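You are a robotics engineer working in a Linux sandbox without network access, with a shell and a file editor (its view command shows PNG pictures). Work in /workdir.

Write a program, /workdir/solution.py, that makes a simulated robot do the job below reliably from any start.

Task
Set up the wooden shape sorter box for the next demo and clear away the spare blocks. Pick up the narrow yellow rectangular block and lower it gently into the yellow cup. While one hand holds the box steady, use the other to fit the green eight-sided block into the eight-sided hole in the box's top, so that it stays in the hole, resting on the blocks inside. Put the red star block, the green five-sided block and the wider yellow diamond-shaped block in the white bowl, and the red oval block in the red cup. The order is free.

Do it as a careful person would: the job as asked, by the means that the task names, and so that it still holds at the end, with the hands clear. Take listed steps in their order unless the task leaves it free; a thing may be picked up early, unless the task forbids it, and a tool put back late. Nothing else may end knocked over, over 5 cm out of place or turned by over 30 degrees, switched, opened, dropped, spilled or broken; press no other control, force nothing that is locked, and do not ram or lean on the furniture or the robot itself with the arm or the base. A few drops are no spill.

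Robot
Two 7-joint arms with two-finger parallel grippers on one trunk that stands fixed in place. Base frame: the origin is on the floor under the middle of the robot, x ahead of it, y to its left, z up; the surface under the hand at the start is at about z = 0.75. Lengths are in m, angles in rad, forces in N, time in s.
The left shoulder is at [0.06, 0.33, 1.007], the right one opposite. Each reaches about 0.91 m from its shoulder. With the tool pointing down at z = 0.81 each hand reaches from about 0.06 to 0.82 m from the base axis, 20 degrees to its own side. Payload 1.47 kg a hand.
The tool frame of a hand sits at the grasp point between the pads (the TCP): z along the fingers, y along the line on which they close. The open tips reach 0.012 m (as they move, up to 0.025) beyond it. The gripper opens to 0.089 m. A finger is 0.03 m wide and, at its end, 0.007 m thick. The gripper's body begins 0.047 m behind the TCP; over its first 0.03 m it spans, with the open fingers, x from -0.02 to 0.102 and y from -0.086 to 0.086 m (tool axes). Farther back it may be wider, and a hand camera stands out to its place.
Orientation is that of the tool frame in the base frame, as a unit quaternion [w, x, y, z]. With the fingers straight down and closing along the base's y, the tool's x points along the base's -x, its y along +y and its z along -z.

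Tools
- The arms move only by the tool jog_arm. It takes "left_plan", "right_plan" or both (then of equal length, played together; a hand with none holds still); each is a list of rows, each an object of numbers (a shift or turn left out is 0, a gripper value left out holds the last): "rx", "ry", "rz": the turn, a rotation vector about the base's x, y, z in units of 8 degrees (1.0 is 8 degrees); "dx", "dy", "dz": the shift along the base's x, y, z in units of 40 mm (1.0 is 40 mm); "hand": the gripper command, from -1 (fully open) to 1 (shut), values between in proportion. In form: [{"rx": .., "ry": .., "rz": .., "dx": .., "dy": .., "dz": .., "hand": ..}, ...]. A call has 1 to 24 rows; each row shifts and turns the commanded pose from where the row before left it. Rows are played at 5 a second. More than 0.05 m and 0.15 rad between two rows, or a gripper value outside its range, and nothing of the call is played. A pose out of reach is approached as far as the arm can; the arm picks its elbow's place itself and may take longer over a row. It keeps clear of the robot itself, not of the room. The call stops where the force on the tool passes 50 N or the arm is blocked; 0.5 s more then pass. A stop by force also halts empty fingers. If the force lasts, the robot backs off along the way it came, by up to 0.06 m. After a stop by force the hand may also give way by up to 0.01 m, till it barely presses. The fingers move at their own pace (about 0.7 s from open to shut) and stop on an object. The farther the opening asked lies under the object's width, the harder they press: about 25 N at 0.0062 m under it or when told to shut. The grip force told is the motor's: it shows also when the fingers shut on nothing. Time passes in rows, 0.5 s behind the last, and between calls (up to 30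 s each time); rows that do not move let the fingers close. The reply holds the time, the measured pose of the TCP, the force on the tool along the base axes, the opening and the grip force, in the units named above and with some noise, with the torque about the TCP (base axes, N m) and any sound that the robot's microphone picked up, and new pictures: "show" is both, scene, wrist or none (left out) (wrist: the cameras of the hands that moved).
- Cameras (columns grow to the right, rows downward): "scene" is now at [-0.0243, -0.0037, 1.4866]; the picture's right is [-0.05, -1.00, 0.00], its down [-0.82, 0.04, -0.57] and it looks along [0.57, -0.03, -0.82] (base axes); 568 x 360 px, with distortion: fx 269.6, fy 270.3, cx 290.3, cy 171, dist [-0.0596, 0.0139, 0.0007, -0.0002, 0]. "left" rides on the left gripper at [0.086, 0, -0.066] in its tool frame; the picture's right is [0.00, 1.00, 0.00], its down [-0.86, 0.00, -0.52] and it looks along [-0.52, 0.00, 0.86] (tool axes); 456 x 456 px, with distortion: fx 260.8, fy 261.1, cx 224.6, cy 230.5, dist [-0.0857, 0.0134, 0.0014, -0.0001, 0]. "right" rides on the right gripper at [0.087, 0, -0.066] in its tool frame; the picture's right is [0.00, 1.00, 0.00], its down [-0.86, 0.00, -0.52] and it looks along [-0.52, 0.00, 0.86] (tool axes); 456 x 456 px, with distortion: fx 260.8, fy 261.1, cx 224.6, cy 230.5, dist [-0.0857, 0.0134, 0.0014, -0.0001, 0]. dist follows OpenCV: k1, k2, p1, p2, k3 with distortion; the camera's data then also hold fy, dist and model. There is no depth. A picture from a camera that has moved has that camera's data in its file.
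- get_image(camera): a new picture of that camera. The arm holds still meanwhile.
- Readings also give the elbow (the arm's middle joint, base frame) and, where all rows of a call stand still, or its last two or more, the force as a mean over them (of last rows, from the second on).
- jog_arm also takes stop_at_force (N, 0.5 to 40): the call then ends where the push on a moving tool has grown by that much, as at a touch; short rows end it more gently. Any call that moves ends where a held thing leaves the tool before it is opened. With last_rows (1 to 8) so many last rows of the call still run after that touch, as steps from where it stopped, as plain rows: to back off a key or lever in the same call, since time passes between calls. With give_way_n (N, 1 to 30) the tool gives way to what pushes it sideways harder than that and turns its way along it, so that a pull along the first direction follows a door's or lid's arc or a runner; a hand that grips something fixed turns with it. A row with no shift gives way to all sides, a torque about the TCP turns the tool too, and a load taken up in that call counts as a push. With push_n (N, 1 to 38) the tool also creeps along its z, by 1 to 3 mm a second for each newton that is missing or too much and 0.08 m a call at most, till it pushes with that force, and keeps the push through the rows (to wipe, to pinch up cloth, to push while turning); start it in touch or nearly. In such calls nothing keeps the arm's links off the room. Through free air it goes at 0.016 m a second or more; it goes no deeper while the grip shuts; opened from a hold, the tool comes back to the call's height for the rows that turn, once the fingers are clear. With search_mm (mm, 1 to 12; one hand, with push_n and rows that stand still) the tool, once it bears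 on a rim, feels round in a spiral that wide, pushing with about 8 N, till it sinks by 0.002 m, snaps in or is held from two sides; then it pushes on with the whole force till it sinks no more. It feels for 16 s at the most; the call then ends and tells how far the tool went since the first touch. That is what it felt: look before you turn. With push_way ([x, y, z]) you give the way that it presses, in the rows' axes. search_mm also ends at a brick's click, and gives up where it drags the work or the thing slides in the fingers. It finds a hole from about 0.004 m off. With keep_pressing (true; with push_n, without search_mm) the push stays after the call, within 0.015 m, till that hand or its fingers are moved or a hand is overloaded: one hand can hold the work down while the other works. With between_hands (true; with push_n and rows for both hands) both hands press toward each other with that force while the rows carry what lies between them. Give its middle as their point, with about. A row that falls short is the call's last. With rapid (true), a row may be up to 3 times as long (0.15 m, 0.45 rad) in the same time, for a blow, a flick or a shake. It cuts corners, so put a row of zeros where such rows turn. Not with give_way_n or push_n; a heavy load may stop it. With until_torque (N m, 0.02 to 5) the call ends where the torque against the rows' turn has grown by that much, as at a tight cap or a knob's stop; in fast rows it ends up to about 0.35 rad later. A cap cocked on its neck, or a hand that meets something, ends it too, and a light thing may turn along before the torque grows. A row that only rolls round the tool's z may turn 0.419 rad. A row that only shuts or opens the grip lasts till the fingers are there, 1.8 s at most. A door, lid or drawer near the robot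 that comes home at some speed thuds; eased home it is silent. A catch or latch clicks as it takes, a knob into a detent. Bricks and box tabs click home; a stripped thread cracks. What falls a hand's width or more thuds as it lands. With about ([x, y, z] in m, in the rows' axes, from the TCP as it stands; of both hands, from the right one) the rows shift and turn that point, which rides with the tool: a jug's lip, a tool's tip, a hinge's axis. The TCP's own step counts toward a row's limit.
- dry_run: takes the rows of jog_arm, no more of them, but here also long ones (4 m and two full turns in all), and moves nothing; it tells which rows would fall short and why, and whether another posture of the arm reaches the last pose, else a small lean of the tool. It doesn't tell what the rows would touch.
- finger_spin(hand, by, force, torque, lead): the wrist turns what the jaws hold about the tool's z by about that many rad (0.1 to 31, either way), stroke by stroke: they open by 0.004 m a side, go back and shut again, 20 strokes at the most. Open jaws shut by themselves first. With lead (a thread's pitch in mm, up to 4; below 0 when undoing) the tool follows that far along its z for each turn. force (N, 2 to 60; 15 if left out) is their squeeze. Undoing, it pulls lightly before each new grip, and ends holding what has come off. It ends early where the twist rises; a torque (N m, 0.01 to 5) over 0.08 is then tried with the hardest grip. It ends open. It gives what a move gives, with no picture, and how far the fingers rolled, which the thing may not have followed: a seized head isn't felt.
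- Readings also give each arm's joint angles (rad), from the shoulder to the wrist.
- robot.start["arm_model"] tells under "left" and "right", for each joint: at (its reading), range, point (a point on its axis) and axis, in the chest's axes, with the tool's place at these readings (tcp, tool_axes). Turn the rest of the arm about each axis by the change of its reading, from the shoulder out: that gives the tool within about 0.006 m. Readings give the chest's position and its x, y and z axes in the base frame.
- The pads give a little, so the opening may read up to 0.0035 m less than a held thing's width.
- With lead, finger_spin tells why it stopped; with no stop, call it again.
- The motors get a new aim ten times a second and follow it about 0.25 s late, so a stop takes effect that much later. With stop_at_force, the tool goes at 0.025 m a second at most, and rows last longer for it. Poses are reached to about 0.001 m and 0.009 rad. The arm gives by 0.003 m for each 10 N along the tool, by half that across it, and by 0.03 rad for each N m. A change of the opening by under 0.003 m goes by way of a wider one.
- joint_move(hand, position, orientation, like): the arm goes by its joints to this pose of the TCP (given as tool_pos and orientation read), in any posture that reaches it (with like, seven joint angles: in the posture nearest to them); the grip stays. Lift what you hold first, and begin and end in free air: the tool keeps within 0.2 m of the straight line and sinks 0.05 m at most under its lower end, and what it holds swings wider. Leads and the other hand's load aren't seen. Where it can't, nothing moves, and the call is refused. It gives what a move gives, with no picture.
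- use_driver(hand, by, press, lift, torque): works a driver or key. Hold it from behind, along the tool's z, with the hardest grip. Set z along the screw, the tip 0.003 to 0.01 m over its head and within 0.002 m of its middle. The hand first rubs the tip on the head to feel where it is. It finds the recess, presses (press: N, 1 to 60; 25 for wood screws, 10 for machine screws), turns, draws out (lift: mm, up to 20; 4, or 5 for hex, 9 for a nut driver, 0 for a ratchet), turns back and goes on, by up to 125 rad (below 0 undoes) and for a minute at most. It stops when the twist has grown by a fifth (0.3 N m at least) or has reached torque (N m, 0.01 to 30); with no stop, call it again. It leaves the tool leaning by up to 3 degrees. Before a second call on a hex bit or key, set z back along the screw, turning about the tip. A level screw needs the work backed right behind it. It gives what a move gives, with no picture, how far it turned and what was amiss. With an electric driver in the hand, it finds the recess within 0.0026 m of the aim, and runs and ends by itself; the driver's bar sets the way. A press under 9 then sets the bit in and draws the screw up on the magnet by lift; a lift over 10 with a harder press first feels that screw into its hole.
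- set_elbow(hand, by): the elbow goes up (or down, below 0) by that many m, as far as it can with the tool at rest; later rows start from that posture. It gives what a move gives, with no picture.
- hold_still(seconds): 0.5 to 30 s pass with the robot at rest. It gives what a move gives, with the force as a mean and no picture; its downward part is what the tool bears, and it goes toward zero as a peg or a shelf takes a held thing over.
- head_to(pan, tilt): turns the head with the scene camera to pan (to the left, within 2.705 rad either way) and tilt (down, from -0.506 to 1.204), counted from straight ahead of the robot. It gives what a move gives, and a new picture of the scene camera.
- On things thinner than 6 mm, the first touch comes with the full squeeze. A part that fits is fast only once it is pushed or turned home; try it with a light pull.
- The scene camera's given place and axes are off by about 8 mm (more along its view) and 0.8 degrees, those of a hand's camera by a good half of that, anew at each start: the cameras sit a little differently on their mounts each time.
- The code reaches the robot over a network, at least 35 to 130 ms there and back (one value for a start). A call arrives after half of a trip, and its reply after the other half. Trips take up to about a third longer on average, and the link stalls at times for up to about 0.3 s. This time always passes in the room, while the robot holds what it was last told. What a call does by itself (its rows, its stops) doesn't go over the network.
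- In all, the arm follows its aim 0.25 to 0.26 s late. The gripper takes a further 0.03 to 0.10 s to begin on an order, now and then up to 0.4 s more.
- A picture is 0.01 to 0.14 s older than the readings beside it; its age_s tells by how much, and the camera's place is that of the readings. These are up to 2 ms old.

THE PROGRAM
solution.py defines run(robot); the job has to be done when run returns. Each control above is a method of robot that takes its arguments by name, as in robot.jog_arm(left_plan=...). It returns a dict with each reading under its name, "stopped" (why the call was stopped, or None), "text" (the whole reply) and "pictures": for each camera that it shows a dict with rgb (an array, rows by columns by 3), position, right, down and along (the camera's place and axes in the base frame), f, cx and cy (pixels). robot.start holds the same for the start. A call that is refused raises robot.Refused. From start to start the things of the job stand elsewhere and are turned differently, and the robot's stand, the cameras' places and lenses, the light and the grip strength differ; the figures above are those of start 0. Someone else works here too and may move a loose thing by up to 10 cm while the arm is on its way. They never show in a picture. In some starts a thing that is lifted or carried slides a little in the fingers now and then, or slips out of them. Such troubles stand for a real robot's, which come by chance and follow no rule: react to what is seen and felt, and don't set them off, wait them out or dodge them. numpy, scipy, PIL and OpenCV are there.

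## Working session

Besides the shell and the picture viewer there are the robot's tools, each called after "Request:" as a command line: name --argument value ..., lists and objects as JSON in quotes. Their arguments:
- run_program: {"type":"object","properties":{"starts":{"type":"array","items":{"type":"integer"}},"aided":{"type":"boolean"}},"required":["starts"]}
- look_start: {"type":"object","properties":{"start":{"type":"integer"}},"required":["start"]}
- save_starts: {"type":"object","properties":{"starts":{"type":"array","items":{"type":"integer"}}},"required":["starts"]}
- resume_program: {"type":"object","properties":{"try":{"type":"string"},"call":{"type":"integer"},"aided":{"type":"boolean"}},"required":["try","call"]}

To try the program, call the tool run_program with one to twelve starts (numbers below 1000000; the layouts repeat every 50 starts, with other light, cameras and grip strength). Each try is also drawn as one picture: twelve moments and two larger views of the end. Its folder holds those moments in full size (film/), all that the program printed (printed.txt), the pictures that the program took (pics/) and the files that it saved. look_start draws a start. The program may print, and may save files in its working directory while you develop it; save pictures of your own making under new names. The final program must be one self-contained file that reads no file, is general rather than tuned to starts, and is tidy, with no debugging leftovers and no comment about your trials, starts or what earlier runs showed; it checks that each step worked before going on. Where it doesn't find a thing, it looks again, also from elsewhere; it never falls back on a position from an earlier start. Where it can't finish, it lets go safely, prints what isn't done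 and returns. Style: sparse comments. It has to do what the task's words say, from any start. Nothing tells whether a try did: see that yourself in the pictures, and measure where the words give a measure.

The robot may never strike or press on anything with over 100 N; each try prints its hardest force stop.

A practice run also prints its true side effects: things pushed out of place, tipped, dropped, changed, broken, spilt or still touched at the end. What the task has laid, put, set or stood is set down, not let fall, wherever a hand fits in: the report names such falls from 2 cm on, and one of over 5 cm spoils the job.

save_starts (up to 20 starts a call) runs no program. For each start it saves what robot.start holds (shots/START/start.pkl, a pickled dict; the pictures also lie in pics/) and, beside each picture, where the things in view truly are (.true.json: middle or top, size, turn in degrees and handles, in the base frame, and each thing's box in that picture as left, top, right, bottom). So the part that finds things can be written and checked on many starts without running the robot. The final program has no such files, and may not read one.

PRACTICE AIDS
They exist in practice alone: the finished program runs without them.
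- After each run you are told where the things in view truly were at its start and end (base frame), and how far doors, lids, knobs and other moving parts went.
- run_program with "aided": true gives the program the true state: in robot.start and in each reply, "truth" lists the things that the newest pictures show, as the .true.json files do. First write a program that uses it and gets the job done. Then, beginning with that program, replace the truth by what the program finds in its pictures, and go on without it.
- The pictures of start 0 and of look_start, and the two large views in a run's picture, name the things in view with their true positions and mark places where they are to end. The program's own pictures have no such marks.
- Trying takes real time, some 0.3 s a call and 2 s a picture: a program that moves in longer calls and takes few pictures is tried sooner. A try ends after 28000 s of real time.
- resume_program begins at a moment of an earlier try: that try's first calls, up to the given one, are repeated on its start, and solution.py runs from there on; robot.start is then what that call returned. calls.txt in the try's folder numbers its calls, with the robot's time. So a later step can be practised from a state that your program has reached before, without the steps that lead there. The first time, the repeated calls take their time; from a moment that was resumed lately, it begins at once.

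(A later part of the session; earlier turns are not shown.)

```bash
cd /workdir && cat build.sh && wc -l src/*.py && cat src/a_head.py src/b_models.py src/e_arm.py
```

```text
#!/bin/bash
# build.sh [dev [p_move p_drop]]
cd /workdir; cat src/[a-y]_*.py > solution.py
[ "$1" = dev ] && cat dev/harness.py >> solution.py
[ -n "$2" ] && { echo "_P_MOVE,_P_DROP=$2,$3" >> solution.py; cat dev/gremlin.py >> solution.py; }
python -m py_compile solution.py && rm -rf __pycache__ && wc -l solution.py
   68 src/a_head.py
  131 src/b_models.py
  343 src/c_vision.py
  165 src/d_world.py
  253 src/e_arm.py
  241 src/f_plan.py
  380 src/g_job.py
 1581 total
"""Shape sorter job: clear the spare blocks into the cups and the bowl, and seat the octagon in its hole."""
import contextlib
import copy
import itertools

import cv2
import numpy as np
from scipy.ndimage import map_coordinates
from scipy.spatial.transform import Rotation

TABLE = 0.75
UP = np.array([0.0, 0.0, 1.0])


def turn(vectors):
    vectors = np.array(vectors, float)
    return Rotation.from_rotvec(vectors.reshape(-1, 3)).as_matrix().reshape(vectors.shape + (3,))


def about_z(angle):
    return turn(np.multiply.outer(angle, UP))


def wrap(angle, period=2 * np.pi):
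    return (angle + period / 2) % period - period / 2


def heading(angle):
    return np.stack([np.cos(angle), np.sin(angle)], -1)


def bearing(vectors):
    return np.arctan2(vectors[..., 1], vectors[..., 0])


def norm(vectors):
    return np.linalg.norm(vectors, axis=-1)


def unit(vectors):
    return vectors / np.maximum(norm(vectors), 1e-9)[..., None]


def dot(a, b):
    return (a * b).sum(-1)


def excess(value, limit, scale):
    """A cost that is nothing up to the limit and one at scale beyond it."""
    return np.maximum((value - limit) / scale, 0) ** 2


def at_height(points, z):
    points = np.asarray(points, float)
    return np.concatenate([points[..., :2], np.full(points.shape[:-1] + (1,), z)], -1)


def ring(count, radii, phase=0.0):
    return heading(phase + np.arange(count) * 2 * np.pi / count) * np.resize(radii, count)[:, None]


def along_lines(starts, ends, spacing):
    """Evenly spaced points on line segments, with each one's direction and segment."""
    counts = np.maximum(1, np.round(norm(ends - starts) / spacing)).astype(int)
    which = np.repeat(np.arange(len(starts)), counts)
    share = np.concatenate([(np.arange(n) + 0.5) / n for n in counts])
    ways = (ends - starts)[which]
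    return starts[which] + share[:, None] * ways, unit(ways), which


# ---------------------------------------------------------------- the things

class Shape:
    """A prism or cone about its own z.

    grips: the directions in which the pads close on it; faces: the sides that it can lie on;
    cavity: the radii and heights of a vessel's inside."""

    def __init__(self, colour, outline, period=0.0, grips=(), faces=(0,), height=0.04, taper=1.0, cavity=None):
        self.colour, self.outline, self.period, self.height, self.cavity = colour, outline, period, height, cavity
        self.radius = norm(outline).max()
        self.grips = np.r_[at_height(heading(np.array(grips, float)), 0), [UP]]
        self.top, self.foot = at_height(outline, height / 2), at_height(outline * taper, -height / 2)
        self.corners = np.r_[self.top, self.foot]
        self.next = np.roll(np.arange(len(outline)), -1)
        self.sides = unit(np.cross(self.foot - self.top, self.top[self.next] - self.top))
        self.convex = cv2.isContourConvex(outline.astype(np.float32))
        downs = [self.sides[face] if self.convex else self.sides[face] + self.sides[face + 1] for face in faces]
        self.lying = [turn([0, np.pi / 2, 0]) @ about_z(-bearing(down)) for down in downs]

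    def edges(self, eye, spacing):
        """Points, directions and silhouette flags of the edges that are seen from eye (own frame).

        A block's sides mirror the room at a glancing angle, and the bowl's outside takes on the table's colour."""
        facing, glancing = dot(unit(eye - self.top), self.sides), 0.0 if self.cavity else 0.33
        side, lines = facing > 0, []
        for loop, sign in ((self.top, 1), (self.foot, -1)):
            faced = sign * eye[2] > self.height / 2
            for i in np.flatnonzero((facing > glancing) | faced):
                lines.append((*(loop[i], loop[self.next[i]])[::sign if faced else -sign], side[i] != faced))
        for i in np.flatnonzero((side != np.roll(side, 1)) & (facing.max() > glancing)):
            lines.append((*(self.top[i], self.foot[i])[::1 if side[i] else -1], True))
        if self.colour == "white":
            lines = [(a, b, True) for a, b in zip(self.top, self.top[self.next])]
        elif self.cavity:
            lip = at_height(unit(self.outline) * self.cavity[0][-1], self.height / 2)
            lines = [line for line in lines if line[2]] + [(a, b, False) for a, b in zip(lip, lip[self.next])]
        starts, ends, outer = map(np.array, zip(*lines))
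        points, ways, which = along_lines(starts, ends, spacing)
        outer = outer[which]
        if self.convex:
            return points, ways, outer
        toward = unit(eye - points)
        seen = ~self.contains(points[:, None] + np.arange(0.003, 0.05, 0.004)[:, None] * toward[:, None]).any(1)
        beside = points + 0.0015 * np.cross(ways, toward)
        outer &= ~self.contains(beside[:, None] - np.arange(0, 0.06, 0.003)[:, None] * toward[:, None]).any(1)
        return points[seen], ways[seen], outer[seen]

    def contains(self, points):
        count = len(self.outline)
        i = np.floor((bearing(points) - bearing(self.outline[0])) / (2 * np.pi) * count).astype(int) % count
        return (dot(points - self.top[i], self.sides[i]) < 0) & (np.abs(points[..., 2]) < self.height / 2)


SQUARE = ring(4, np.sqrt(2), np.pi / 4)
QUARTER, FIFTH, EIGHTH = np.pi / 2, 2 * np.pi / 5, np.pi / 4
SHAPES = {
    "box": Shape("wood", SQUARE * [0.071, 0.07], height=0.143),
    "bowl": Shape("white", ring(40, 0.069), height=0.056, taper=0.55,
                  cavity=([0.028, 0.04, 0.05, 0.059, 0.066], [0.007, 0.011, 0.019, 0.032, 0.056])),
    "yellow cup": Shape("yellow", ring(32, 0.035), height=0.059, taper=0.88, cavity=([0.028, 0.0325], [0.004, 0.059])),
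    "red cup": Shape("red", ring(32, 0.0398), height=0.062, taper=0.89, cavity=([0.032, 0.0372], [0.004, 0.062])),
    "rectangle": Shape("yellow", SQUARE * [0.0115, 0.0185], np.pi, [0, QUARTER], faces=(0, 1)),
    "oval": Shape("red", ring(24, 1, -np.pi / 24) * [0.015, 0.022], np.pi, [0, QUARTER]),
    "diamond": Shape("yellow", ring(4, [0.0238, 0.0195]), np.pi, [0.884, -0.884], faces=(0, 1)),
    "star": Shape("red", ring(10, [0.0206, 0.0108], QUARTER), FIFTH, QUARTER + np.arange(5) * FIFTH),
    "pentagon": Shape("green", ring(5, 0.0189, QUARTER), FIFTH, QUARTER + np.arange(5) * FIFTH),
    "octagon": Shape("green", ring(8, 0.0175, EIGHTH / 2), EIGHTH, np.arange(4) * EIGHTH),
}
GOALS = {"rectangle": "yellow cup", "oval": "red cup", "diamond": "bowl", "star": "bowl", "pentagon": "bowl",
         "octagon": "box"}
CUPS = ("yellow cup", "red cup")
VESSELS = ("bowl", *CUPS)
HOLDERS = ("box", *VESSELS)
BOX_TOP = TABLE + SHAPES["box"].height
SEAT = BOX_TOP - 0.036  # the top of the blocks under the eight-sided hole
HOLE = np.array([-0.0279, -0.0315])
HOLES = [ring(8, 0.0194, EIGHTH / 2) + HOLE, SQUARE * 0.0154 + [-0.029, 0.0291],
         ring(10, [0.0243, 0.0115], 0.481) + [0.0282, 0.0092]]


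class Thing:
    """A shape at a pose; score tells how well it matched its picture, spread how far off it may be."""

    def __init__(self, name, centre, axes=np.eye(3), score=0.0, spread=0.003):
        self.name, self.shape = name, SHAPES[name]
        self.centre, self.axes, self.score, self.spread = np.array(centre, float), axes, score, spread
        self.corners = self.to_base(self.shape.corners)
        self.bottom, self.top = self.corners[:, 2].min(), self.corners[:, 2].max()

    @classmethod
    def resting(cls, name, place, axes=np.eye(3), level=TABLE, score=0.0):
        return cls(name, at_height(place, level - (SHAPES[name].corners @ axes[2]).min()), axes, score)

    @property
    def sure(self):
        return self.score > (0.55 if self.name == "box" else 0.68 if self.name in VESSELS else 0.33)

    @property
    def upright(self):
        return abs(self.axes[2, 2]) > 0.8

    def to_base(self, points):
        return points @ self.axes.T + self.centre

    def to_own(self, points):
        return (points - self.centre) @ self.axes

    def moved(self, shift, spin=(0, 0, 0)):
        return Thing(self.name, self.centre + shift, turn(spin) @ self.axes, self.score, self.spread)

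    def beside(self, points):
        """How far points lie outside this thing's footprint."""
        ways = ring(16, 1, bearing(self.axes[:, 0 if self.upright else 2]))
        return (points[..., :2] @ ways.T - (self.corners[:, :2] @ ways.T).max(0)).max(-1)

    def floor(self, points):
        """The height at which this thing bears something at points."""
        if self.shape.cavity:
            return TABLE + np.interp(norm(points[..., :2] - self.centre[:2]), *self.shape.cavity)
        return self.top

    def room(self, points, entered=False):
        """How far points are from this thing, taken as a column; an entered vessel is hollow."""
        side, above = self.beside(points), points[..., 2] - self.top
        if self.shape.cavity:
            inner = np.interp(points[..., 2] - TABLE, *self.shape.cavity[::-1])
            side = np.where(entered, np.maximum(inner - norm(points[..., :2] - self.centre[:2]), side - 0.03), side)
        return np.where((side > 0) & (above > 0), np.hypot(side, above), np.maximum(side, above))


# ---------------------------------------------------------------- the arms
# A pose is [x, y, z, yaw, lean x, lean y]: the tool points down with its camera toward yaw, then leans.

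SHOULDER = {"left": np.array([0.06, 0.33, 1.007]), "right": np.array([0.06, -0.33, 1.007])}
UPPER_ARM, FOREARM, WRIST_OFFSET, HAND_LENGTH = 0.2977, 0.3512, 0.076, 0.247
WIDEST, GRASP_PLAY, RELEASE_PLAY, LEAST_PLAY = 0.089, 0.016, 0.005, 0.0033
RISE = np.array([0.0, 0.0, 1.0, 0.0, 0.0, 0.0])
BOX_CORNERS = np.array(list(itertools.product((0, 1), repeat=3)))


class Setback(Exception):
    """A step did not go as planned."""


def tool_axes(poses):
    return turn(np.cross(at_height(poses[..., 4:], 0), UP)) @ about_z(poses[..., 3]) * [1, -1, -1]


def poses_from(side, positions, axes, roll=0.0):
    """Poses whose yaw lies within half a turn of the arm's own bearing plus roll."""
    z = axes[..., 2]
    lean = unit(z[..., :2]) * np.arccos(np.clip(-z[..., 2:], -1, 1))
    yaw = bearing((turn(np.cross(UP, at_height(lean, 0))) @ axes)[..., 0])
    near = bearing(positions - HAND_LENGTH * z - SHOULDER[side]) + roll
    return np.concatenate([positions, (near + wrap(yaw - near))[..., None], lean], -1)


def posture(side, poses):
    """The span from shoulder to wrist, the wrist's bend, the hand's roll and the arm's joints, with the elbow up."""
    x, _, z = np.moveaxis(tool_axes(poses), -1, 0)
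    flange = poses[..., :3] - HAND_LENGTH * z - SHOULDER[side]
    out = unit(flange - dot(flange, z)[..., None] * z)
    wrist = flange - WRIST_OFFSET * out
    span = norm(wrist)
    fold = np.arccos(np.clip((span ** 2 + FOREARM ** 2 - UPPER_ARM ** 2) / (2 * span * FOREARM), -1, 1))
    slope = (np.arcsin(wrist[..., 2] / span) - fold)[..., None]
    from_elbow, forearm = (np.cos(s) * unit(at_height(wrist, 0)) + np.sin(s) * UP for s in (slope, slope - 0.22))
    roll = np.arctan2(dot(np.cross(x, forearm), z), dot(forearm, x))
    joints = np.array([0 * wrist, wrist - FOREARM * from_elbow, wrist, flange, flange + 0.08 * z]) + SHOULDER[side]
    return span, dot(forearm, out), np.maximum(np.abs(roll), np.abs(poses[..., 3] - bearing(flange))), joints


def strain(side, poses):
    """How hard poses are on an arm; infinite where it can't take them."""
    span, bend, roll, _ = posture(side, poses)
    cost = (excess(span, 0.61, 0.03) + excess(span, 0.633, 0.006) + excess(span, 0.28, -0.06)
            + excess(bend, 0.55, -0.25) + excess(roll, 0, 3) + excess(roll, 2, 0.5))
    return np.where((span < 0.644) & (span > 0.18) & (bend > 0.15) & (roll < 2.7), cost, np.inf)


def within_reach(side, pose):
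    """The pose, leaning outward as far as the arm needs to reach it."""
    pose = np.array(pose, float)
    while posture(side, pose)[0] > 0.642 and norm(pose[4:]) < 1.1:
        pose[4:] += 0.02 * unit((pose[:3] - SHOULDER[side])[:2])
    return pose


def tip_length(opening):
    return np.sqrt(0.055 ** 2 - (opening / 2 - 0.0095) ** 2) - 0.0305


def fingers_edge(axes):
    """The way from the tool's middle to where its shut fingertips would touch a level surface."""
    return tip_length(0) * axes[..., 2] - 0.015 * np.clip(axes[..., 2:, 0] / 0.1, -1, 1) * axes[..., 0]


def gripper_boxes(opening):
    """Low and high corners of boxes round the fingers (six), their links (two), the body, camera and wrist."""
    w, t = opening / 2, tip_length(opening)
    finger = np.array([[(-0.015, w, t - 0.018), (0.015, w + 0.007, t)],
                       [(-0.015, w, t - 0.04), (0.015, w + 0.0115, t - 0.018)],
                       [(-0.017, w, t - 0.054), (0.017, w + 0.02, t - 0.04)],
                       [(-0.019, 0.6 * w, -0.077), (0.019, w + 0.042, t - 0.054)]])
    both = np.stack([finger, np.sort(finger * [1, -1, 1], 1)], 1).reshape(-1, 2, 3)
    return np.r_[both, [[(-0.04, -0.06, -0.15), (0.04, 0.06, -0.07)], [(0.02, -0.045, -0.12), (0.105, 0.045, -0.047)],
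                        [(-0.045, -0.045, -0.3), (0.045, 0.045, -0.15)]]]


def gripper_points(opening):
    """Points on the edges of the gripper's boxes, and the room that each should keep."""
    points, margins = [], []
    for i, (low, high) in enumerate(gripper_boxes(opening)):
        counts = np.ceil((high - low) / ([0.015, 0.02, 0.006] if i < 6 else 0.03)).astype(int) + 1
        grid = np.array(list(itertools.product(*(np.linspace(0, 1, n) for n in counts))))
        grid = grid[(grid % 1 == 0).sum(1) >= 2]
        points.append(low + grid * (high - low))
        margins.append(np.full(len(grid), 0.0 if i < 6 else 0.008))
    return np.concatenate(points), np.concatenate(margins)


def carry_to(poses, points):
    """Points of the tool frame in the base frame, for each pose."""
    return points @ np.swapaxes(tool_axes(poses), -1, -2) + poses[..., None, :3]


def arm_balls(side, poses, opening):
    """The centres and radii of balls that fill an arm and its gripper, for each pose."""
    w, joints = opening / 2, posture(side, poses)[3]
    half = np.array([(0, w + 0.004, 0.012, 0.016), (0, w + 0.006, -0.012, 0.017), (0, w + 0.018, -0.04, 0.027),
                     (0, w + 0.018, -0.065, 0.027), (0, 0.022, -0.095, 0.046), (0, 0.022, -0.13, 0.046),
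                     (0.07, 0.015, -0.08, 0.042)])
    gripper = np.r_[half, half * [1, -1, 1, 1]]
    links = np.concatenate([np.linspace(a, b, n + 1, axis=-2)[..., 1:, :]
                            for a, b, n in zip(joints, joints[1:], (5, 7, 1, 2))], -2)
    return np.concatenate([carry_to(poses, gripper[:, :3]), links], -2), np.r_[gripper[:, 3], np.full(15, 0.06)]


def room_between(first, second):
    """The least gap between two sets of balls."""
    gaps = norm(first[0][..., None, :] - second[0][..., None, :, :]) - first[1][:, None] - second[1]
    return gaps.min((-1, -2))


def waypoints(route, step):
    """Poses along a route, at most step apart."""
    poses = [route[0]]
    for a, b in zip(route, route[1:]):
        count = int(np.ceil(max(norm((b - a)[:3]) / step, norm((b - a)[3:]) / 0.13, 1e-6)))
        poses += list(np.linspace(a, b, count + 1)[1:])
    return np.array(poses)


def finger_edges(opening):
    """Points and directions of the open fingertips' outline, as the hand's own camera sees it."""
    w, t = opening / 2, tip_length(opening) - 0.0014
    starts = np.array([(0.015, 0.0072, -0.014), (0.015, 0.0066, 0), (0.012, -0.0005, -0.0003), (-0.0137, -0.0005, -0.004)])
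    ends = np.array([(0.015, 0.0072, -0.002), (0.015, 0.002, 0), (-0.012, -0.0005, -0.0003), (-0.0137, -0.0005, -0.03)])
    starts, ends = starts + [0, w, t], ends + [0, w, t]
    return along_lines(np.r_[starts, ends * [1, -1, 1]], np.r_[ends, starts * [1, -1, 1]], 0.0015)[:2]


class Hand:
    """One arm with its gripper and camera.

    held: the block that it holds, in the tool frame; grasp: how it took that;
    aim: the pose that it is making for; shunned: aims that came to nothing."""

    def __init__(self, robot, side):
        self.robot, self.side, self.sign = robot, side, 1 if side == "left" else -1
        self.mount, self.held, self.grasp, self.aim = np.zeros(6), None, None, np.zeros(6)
        self.seeming, self.shunned = np.zeros(3), []
        self.read(robot.start)

    def read(self, reply):
        def reading(name):
            return np.array(reply[f"{self.side}_{name}"], float)

        self.axes = Rotation.from_quat(np.roll(reading("orientation"), -1)).as_matrix()
        self.pose = poses_from(self.side, reading("tool_pos"), self.axes, self.sign * reading("joint angles")[6])
        self.opening, self.force = float(reading("opening")), reading("ft_force")

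    def play(self, rows, **options):
        reply = self.robot.jog_arm(**{f"{self.side}_plan": rows}, **options)
        self.read(reply)
        if self.held and reply["stopped"]:
            self.read(self.robot.hold_still(seconds=0.5))
        if self.held and self.opening < 0.015:
            self.held = None
            raise Setback("it slipped out of the fingers")
        return reply

    def move(self, route, step=0.04, **options):
        """Goes through the poses of a route; tells why it stopped short, if it did."""
        poses = waypoints([self.pose, *route], step)
        axes = tool_axes(poses)
        turns = Rotation.from_matrix(axes[1:] @ np.swapaxes(axes[:-1], 1, 2)).as_rotvec(degrees=True) / 8
        rows = [dict(zip(("dx", "dy", "dz", "rx", "ry", "rz"), map(float, row)))
                for row in np.c_[np.diff(poses[:, :3], axis=0) / 0.04, turns]]
        rows.append({"dz": 0.0})
        for first in range(0, len(rows), 24):
            stopped = self.play(rows[first:first + 24], **options)["stopped"]
            if stopped:
                return stopped
            if norm((self.pose - poses[:first + 25][-1])[:3]) > 0.025:
                raise Setback(f"the {self.side} arm fell short")
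        return None

    def go(self, route, tolerance=0.005, step=0.04):
        """Goes through a route in free air, and corrects till the end is met."""
        for _ in range(5):
            stopped = self.move(route, step)
            if stopped:
                raise Setback(f"the {self.side} arm was stopped: {stopped}")
            route = route[-1:]
            miss = norm((self.pose - route[0])[:3]) + 0.08 * norm((self.pose - route[0])[3:])
            if miss < tolerance:
                return
        if miss > tolerance + 0.003:
            raise Setback(f"the {self.side} arm fell short")

    def lower(self, pose, force, step=0.005):
        """Feels its way to a pose; tells whether it touched something first."""
        return self.move([pose], step, stop_at_force=force) is not None

    def grip(self, opening):
        if abs(opening - self.opening) > 0.002:
            self.play([{"hand": float(np.clip(1 - 2 * opening / WIDEST, -1, 1))}])
            self.play([{"dz": 0.0}])

    def release(self, play):
        """Opens just enough to let go; gives the block as it then stands."""
        block, self.held, self.grasp = self.carried(), None, None
        self.grip(self.opening + play)
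        return block

    def hold(self, block):
        self.held = Thing(block.name, (block.centre - self.pose[:3]) @ self.axes, self.axes.T @ block.axes)

    def carried(self, held=None):
        held = held or self.held
        return Thing(held.name, self.pose[:3] + self.axes @ held.centre, self.axes @ held.axes)

    def regard(self, view, level=None):
        """Notes how the block sits in the fingers. While its level is known, that shows how far off it seems."""
        fit = fit_held(view, self.carried().moved(self.axes @ self.seeming), self.carried(self.grasp.held()), self.axes)
        if fit.sure:
            if level:
                ray = fit.centre - view.origin
                self.seeming = np.clip(ray * (fit.centre[2] - level) / ray[2], -0.005, 0.005) @ self.axes
            self.hold(fit.moved(-self.axes @ self.seeming))

    def parts(self):
        """The corners of the gripper's boxes, in the base frame."""
        return [carry_to(self.pose, low + BOX_CORNERS * (high - low)) for low, high in gripper_boxes(self.opening)]

    def snap(self):
        return self.play([{"dz": 0.0}], show="wrist")["pictures"][self.side]

    def calibrate(self, pictures):
        """Finds how the camera sits on its mount, from pictures of the open fingers; tells whether it could."""
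        origin, axes = camera_pose(pictures[-1])
        light = cv2.GaussianBlur(np.max([picture["rgb"].mean(2) for picture in pictures], 0), (0, 0), 0.6)
        edges = finger_edges(self.opening)

        def model(mount):
            camera = Camera(pictures[0], (origin - self.pose[:3]) @ self.axes, self.axes.T @ axes, mount)
            return camera.project_edges(*edges)

        def everywhere(pixels):
            return np.ones(pixels.shape[:-1], bool)

        spread, fits = np.array([0.004, 0.004, 0.01, 0.017, 0.017, 0.017]), []
        for depth, roll in itertools.product((0, -0.006, 0.006, -0.012, 0.012), (0, -0.025, 0.025)):
            rough = np.array([0, 0, depth, 0, 0, roll])
            rough[:2] = -0.1 * rising_shift(light, everywhere, *model(rough), 24) / pictures[0]["f"]
            fits.append(lock_on(light, everywhere, model, np.diag(spread), (8, 6, 4, 2, 1.5), rough / spread))
        mount, share = max(fits, key=lambda fit: fit[1])
        if share > 0.6:
            self.mount = mount
        return share > 0.8
```

```bash
cd /workdir && cat src/g_job.py
```

```text
# ---------------------------------------------------------------- the job

LOOKOUTS = {"left": [(0.42, 0.22, 1.12, 0, 0.3, 0), (0.58, 0.08, 1.12, 0, 0.3, 0), (0.58, 0.08, 1.1, 0, 0.65, 0)],
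            "right": [(0.42, -0.24, 1.12, 0, 0.3, 0), (0.6, -0.26, 1.12, 0, 0.3, 0), (0.58, -0.2, 1.1, 0, 0.65, 0)]}
MORE_LOOKOUTS = {"left": [(0.33, 0.05, 1.05, 0, 0.3, 0), (0.45, 0.36, 1.05, -0.5, 0.3, -0.1),
                          (0.7, 0.12, 1.05, -0.4, 0.45, -0.1), (0.52, 0.0, 1.03, 0, 0.4, 0)],
                 "right": [(0.33, -0.12, 1.03, 0.3, 0.3, 0), (0.45, -0.45, 1.03, 0, 0.3, 0),
                           (0.72, -0.38, 1.03, 0, 0.45, 0), (0.72, -0.1, 1.03, 0.3, 0.45, 0.1)]}
MOST_SETBACKS = 20


def lookout(hand, place, height=1.03):
    """A pose that has the hand's camera right over a place."""
    yaw = bearing(place[:2] - SHOULDER[hand.side][:2])
    return within_reach(hand.side, np.r_[place[:2] - 0.06 * heading(yaw), height, yaw, 0.3 * heading(yaw)])


class Job:
    def __init__(self, robot):
        self.robot, self.world = robot, World()
        self.hands = [Hand(robot, "left"), Hand(robot, "right")]
        self.planner = Planner(self.world, self.hands)
        self.troubles, self.setbacks, self.laid = (Setback, robot.Refused), 0, set()

    def run(self):
        for hand in self.hands:
            self.park(hand)
        views = [view for hand in self.hands for view in self.survey(hand)]
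        for view in views:
            self.world.find_holders(view)
        for view in views:
            self.world.see(view)
        for name in list(GOALS) * 3:
            if name not in self.world.done and self.setbacks < MOST_SETBACKS:
                self.transfer(name)

    def finish(self):
        self.put_away()
        for hand in self.hands * 2:
            try:
                self.park(hand)
            except self.troubles as trouble:
                print(f"The {hand.side} hand was not parked: {trouble}.")
        for name, goal in GOALS.items():
            if name not in self.world.done:
                print(f"Not done: the {name} block is not in the {goal}.")

    # -------------------------------------------------------- moving and looking

    def carrier(self):
        return next((hand for hand in self.hands if hand.held), None)

    def travel(self, hand, goal, tolerance=0.005):
        goal = within_reach(hand.side, goal)
        route = self.planner.route(hand, goal) if apart(hand.pose * (1 - RISE), goal * (1 - RISE)) > 0.02 else [goal]
        hand.go(route, tolerance, 0.03 if hand.held else 0.04)

    def rise(self, hand, height):
        hand.go([within_reach(hand.side, hand.pose + height * RISE)], step=0.02)

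    def park(self, hand):
        if apart(hand.pose, PARKED[hand.side]) > 0.02:
            self.travel(hand, PARKED[hand.side], 0.015)

    def bring(self, hand, pose):
        self.park(self.planner.other(hand))
        self.travel(hand, pose)

    def look(self, hand, level=None):
        """Takes a picture from a hand, and notes how that holds its block and what stands where."""
        view = View(hand.snap(), hand.mount)
        if hand.held:
            hand.regard(view, level)
        carried = [self.carrier().carried().corners] if self.carrier() else []
        view.blind = view.hands = view.silhouette(hand.parts()[:8] + self.planner.other(hand).parts() + carried, 3)
        self.world.see(view)
        return view

    def survey(self, hand):
        """A first look over the bench, whose pictures also serve to calibrate the hand's camera."""
        hand.grip(WIDEST)
        pictures, parts = [], []
        for pose in LOOKOUTS[hand.side] + MORE_LOOKOUTS[hand.side]:
            self.bring(hand, pose)
            pictures.append(hand.snap())
            parts.append(hand.parts()[:8])
            if len(pictures) >= len(LOOKOUTS[hand.side]) and hand.calibrate(pictures):
                break
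        return [View(picture, hand.mount, fingers) for picture, fingers in zip(pictures, parts)]

    def nearest_hand(self, place):
        def effort(hand):
            return norm(place - SHOULDER[hand.side]) + 0.3 * norm(place - hand.pose[:3])

        return self.carrier() or min(self.hands, key=effort)

    def look_into(self, name, hand=None):
        """A picture from right above a vessel, or at a slant onto the box."""
        for _ in range(3):
            place = self.find(name).centre
            hand = hand or self.nearest_hand(place)
            aside = np.array([0, 0.1 * hand.sign, 0]) * (name == "box")
            self.bring(hand, lookout(hand, place + aside, self.find(name).top + 0.14))
            view = self.look(hand)
            if name in self.world.things and norm(self.world.things[name].centre - place) < 0.02:
                return view
        raise Setback(f"the {name} did not keep still")

    def vantages(self, name):
        """Hands and poses from which to look for a thing: first round its last place, then all over the bench."""
        near = self.world.last_seen.get(name)
        if near is not None:
            hand = self.nearest_hand(near)
            for offset in np.r_[[[0, 0]], ring(3, 0.13)]:
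                yield hand, lookout(hand, np.clip(near[:2] + offset, [0.33, -0.5], [0.8, 0.33]), 1.05)
        for table in (LOOKOUTS, MORE_LOOKOUTS):
            for hand in [self.carrier()] if self.carrier() else self.hands:
                yield from ((hand, pose) for pose in table[hand.side])

    def find(self, name):
        for count, (hand, pose) in enumerate(self.vantages(name)):
            if name in GOALS and name not in self.world.things and count == 1:
                found = self.world.find_in_goal(self.look_into(GOALS[name]), name)
                if found:
                    self.world.things.setdefault(name, found)
            if name in self.world.things:
                break
            self.bring(hand, pose)
            self.look(hand)
        if name not in self.world.things:
            raise Setback(f"the {name} was not found")
        return self.world.things[name]

    def approach(self, make_plan, heights):
        """Brings a hand down over its planned pose in stages, looking and planning anew at each."""
        stage = 0
        for looks in range(11):
            self.find("box")
            plan = make_plan()
            if not plan:
                return None
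            hand, hand.aim = plan.hand, plan.pose
            miss = apart(hand.pose, within_reach(hand.side, plan.pose + heights[stage] * RISE))
            if miss > 0.025 or not looks:
                stage = 0
            elif stage < len(heights) - 1:
                stage += 1
            elif miss < 0.01:
                return plan
            self.bring(hand, plan.pose + heights[stage] * RISE)
            if not hand.held:
                hand.grip(plan.width + GRASP_PLAY)
            self.look(hand)
        raise Setback("the target did not keep still")

    # -------------------------------------------------------- the steps

    def transfer(self, name):
        """Takes a block to its goal, by way of the table where one grasp won't do."""
        limit = self.setbacks + 4
        for _ in range(12):
            hand = self.carrier()
            try:
                if not hand:
                    if self.setbacks > limit - 4:
                        self.look_into(name)
                        self.look_into(GOALS[name])
                    self.pick(name)
                elif hand.held.name != name or not hand.grasp.direct:
                    self.set_down(hand, None)
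                elif name == "octagon":
                    self.fit(hand)
                else:
                    self.set_down(hand, GOALS[name])
            except self.troubles as trouble:
                print(f"{name}: {trouble}.")
                self.regroup()
            if name in self.world.done or self.setbacks >= limit:
                break
        self.put_away()

    def regroup(self):
        """After a setback the hands draw clear, and whatever fell comes to rest."""
        self.setbacks += 1
        for hand in sorted(self.hands, key=lambda each: each.held is None):
            if apart(hand.pose, PARKED[hand.side]) > 0.02:
                hand.shunned.append(hand.aim)
            if hand.pose[2] < 1.0:
                with contextlib.suppress(*self.troubles):
                    hand.move([within_reach(hand.side, hand.pose + 0.06 * RISE)], 0.01)
            if hand.grasp and not hand.held:
                self.world.last_seen[self.world.held] = at_height(hand.pose, TABLE)
                self.world.held = hand.grasp = None
        self.robot.hold_still(seconds=1.5)

    def put_away(self):
        """Sets a block that is still held down on a free spot, or at last on whatever is under it."""
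        for attempt in range(4):
            hand = self.carrier()
            try:
                if hand and attempt < 3:
                    self.set_down(hand, None)
                elif hand:
                    hand.lower(hand.pose - (hand.carried().bottom - TABLE + 0.01) * RISE, 4)
                    self.let_go(hand, None)
                    self.rise(hand, 0.06)
            except self.troubles:
                self.regroup()

    def pick(self, name):
        """Grasps a block and lifts it, unless it proves to be in its goal already."""
        def make_plan():
            block = self.find(name)
            plan = self.planner.grasp(block, self.world.things.get(goal.name, goal))
            if self.world.in_goal(block) and (name in self.laid or not plan):
                self.world.stow(block)
                return None
            if not plan:
                raise Setback("no grasp has room")
            return plan

        goal = self.find(GOALS[name])
        grasp = self.approach(make_plan, (0.14, 0.03))
        if not grasp:
            return
        hand = grasp.hand
        hand.move([grasp.pose + 0.022 * RISE], 0.01)
        if hand.lower(grasp.pose, 5) and hand.pose[2] > grasp.pose[2] + 0.003:
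            raise Setback("the fingers met something")
        hand.grip(0.0)
        if not -0.009 < hand.opening - grasp.width < 0.004:
            hand.grip(max(hand.opening, grasp.width) + GRASP_PLAY)
            raise Setback("the fingers did not close on it")
        hand.hold(self.world.things.pop(name))
        hand.grasp, self.world.held = grasp, name
        self.laid.discard(name)
        self.look(hand, grasp.block.centre[2])
        self.rise(hand, 0.06)

    def let_go(self, hand, goal):
        """Opens the fingers, and notes the block as being in its goal or on the table."""
        block, self.world.held = hand.release(LEAST_PLAY if goal in CUPS else RELEASE_PLAY + 0.001), None
        if goal:
            self.world.stow(block)
            self.laid.add(block.name)
        else:
            self.world.things[block.name] = Thing.resting(block.name, block.centre, block.axes)

    def set_down(self, hand, goal):
        """Lowers the held block into a vessel, or onto the table if goal is None, and lets go."""
        def make_plan():
            plan = next(self.planner.placements(hand.grasp, hand.held, goal and self.find(goal)), None)
            if not plan:
                hand.grasp.direct = False
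                raise Setback("there is no room to set it down")
            return plan

        rim = SHAPES[goal].height if goal else 0.02
        plan = self.approach(make_plan, (0.15, rim + 0.018))
        hand.move([plan.pose + (rim + 0.004) * RISE], 0.01)
        inward = np.zeros(6)
        if goal:
            inward[:2] = 0.003 * unit(self.world.things[goal].centre - plan.block.centre)[:2]
        for attempt in range(3):
            pose = plan.pose + attempt * inward
            if not hand.lower(pose + 0.008 * RISE, 4 + attempt):
                hand.lower(pose - 0.01 * RISE, 3, 0.0015)
            if hand.pose[2] < pose[2] + 0.008 + 0.002 * attempt:
                break
        else:
            raise Setback("it met something on the way down")
        self.let_go(hand, goal)
        if goal in CUPS:
            self.slip_out(hand, self.world.things[goal])
        self.rise(hand, rim + 0.02)
        if goal:
            self.world.review(self.look_into(goal, hand), goal)

    def slip_out(self, hand, cup):
        """Begins to lift the fingers. If the cup clings to them, it is set back and the block let go of a little higher."""
        opening = hand.opening
        for _ in range(3):
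            start = hand.pose
            hand.move([start + 0.01 * RISE], 0.005)
            view = View(hand.snap(), hand.mount, hand.parts()[:8])
            if refine(view, cup).score > refine(view, cup.moved((hand.pose - start)[:3])).score:
                return
            hand.lower(start, 4)
            hand.grip(0.0)
            hand.move([start + 0.004 * RISE])
            hand.grip(opening)

    def fit(self, hand):
        """Seats the octagon in its hole while the other hand holds the box down."""
        helper = self.planner.other(hand)

        def fittings():
            plans = list(self.planner.placements(hand.grasp, hand.held, self.find("box")))
            if not plans:
                hand.grasp.direct = False
                raise Setback("the hole can't be reached with this grasp")
            return plans

        def make_plan():
            nonlocal steadying
            steadying = self.planner.steadying(fittings(), self.planner.holds(helper, self.find("box")))
            if not steadying:
                hand.grasp.direct = False
                raise Setback("the hands have no room together")
            return steadying.fitting

        def look_again(fitting):
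            self.look(hand)
            plan = "box" in self.world.things and min(fittings(), key=lambda each: apart(each.pose, fitting.pose))
            if not plan or apart(plan.pose, fitting.pose) > 0.012:
                raise Setback("the box or the block has moved")
            return plan

        steadying = None
        fitting = self.approach(make_plan, (FITTING_WAIT,))
        helper.grip(0.0)
        self.travel(helper, steadying.pose + 0.025 * RISE, 0.003)
        fitting = look_again(fitting)
        self.press(helper, steadying.pose)
        for height in (0.035, 0.014):
            hand.move([fitting.pose + (BOX_TOP - fitting.block.bottom + height) * RISE], 0.01)
            fitting = look_again(fitting)
        self.feel_in(hand, fitting)
        self.let_go(hand, "box")
        for _ in range(3):
            self.rise(hand, BOX_TOP + 0.07 - hand.pose[2])
            self.world.review(self.look(hand), "box")
            stuck = [block for block in self.world.contents("box") if block.bottom > SEAT + 0.006]
            if not stuck:
                break
            self.push_home(hand, stuck[0])
        self.rise(helper, 0.03)

    def feel_in(self, hand, fitting):
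        """Lowers the octagon into its hole; where it touches the rim instead, it tries the next likeliest place."""
        offsets, rim = shifts_within(0.004, 0.0005)[:, 0], BOX_TOP - fitting.block.bottom
        chance = np.exp(-0.5 * (norm(offsets) / 0.0015) ** 2)
        for _ in range(12):
            pose = fitting.pose + np.r_[offsets[chance.argmax()], 0, 0, 0, 0]
            above = pose + (rim + 0.004) * RISE
            hand.move([hand.pose + (above - hand.pose) * RISE, above], 0.005)
            hand.lower(pose + (rim - 0.005) * RISE, 5, 0.001)
            if hand.pose[2] < pose[2] + rim - 0.002:
                hand.lower(pose, 8, 0.002)
            if hand.pose[2] < pose[2] + 0.004:
                return
            chance *= 1 - np.exp(-(norm(offsets - (hand.pose - fitting.pose)[:2]) / 0.0015) ** 4)
        raise Setback("it did not go into the hole")

    def push_home(self, hand, block):
        """Presses lightly on a block that has stuck in its hole."""
        opening = hand.opening
        hand.grip(0.0)
        pose = np.r_[at_height(block.centre, SEAT + block.shape.height) - fingers_edge(hand.axes), hand.pose[3:]]
        hand.go([np.r_[pose[:2], hand.pose[2:]]])
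        hand.lower(pose, 10, 0.003)
        self.rise(hand, 0.03)
        hand.grip(opening)

    def press(self, hand, pose):
        """Bears down on the box's top, and keeps doing so."""
        if not hand.lower(pose - 0.008 * RISE, 4, 0.002) or abs(hand.pose[2] - pose[2]) > 0.008:
            raise Setback("the box's top was not where it was seen")
        hand.play([{"dz": 0.0}] * 6, push_n=10, push_way=[0, 0, -1], keep_pressing=True)


def run(robot):
    job = Job(robot)
    try:
        job.run()
    except job.troubles as trouble:
        print(f"Stopped: {trouble}.")
    job.finish()
```

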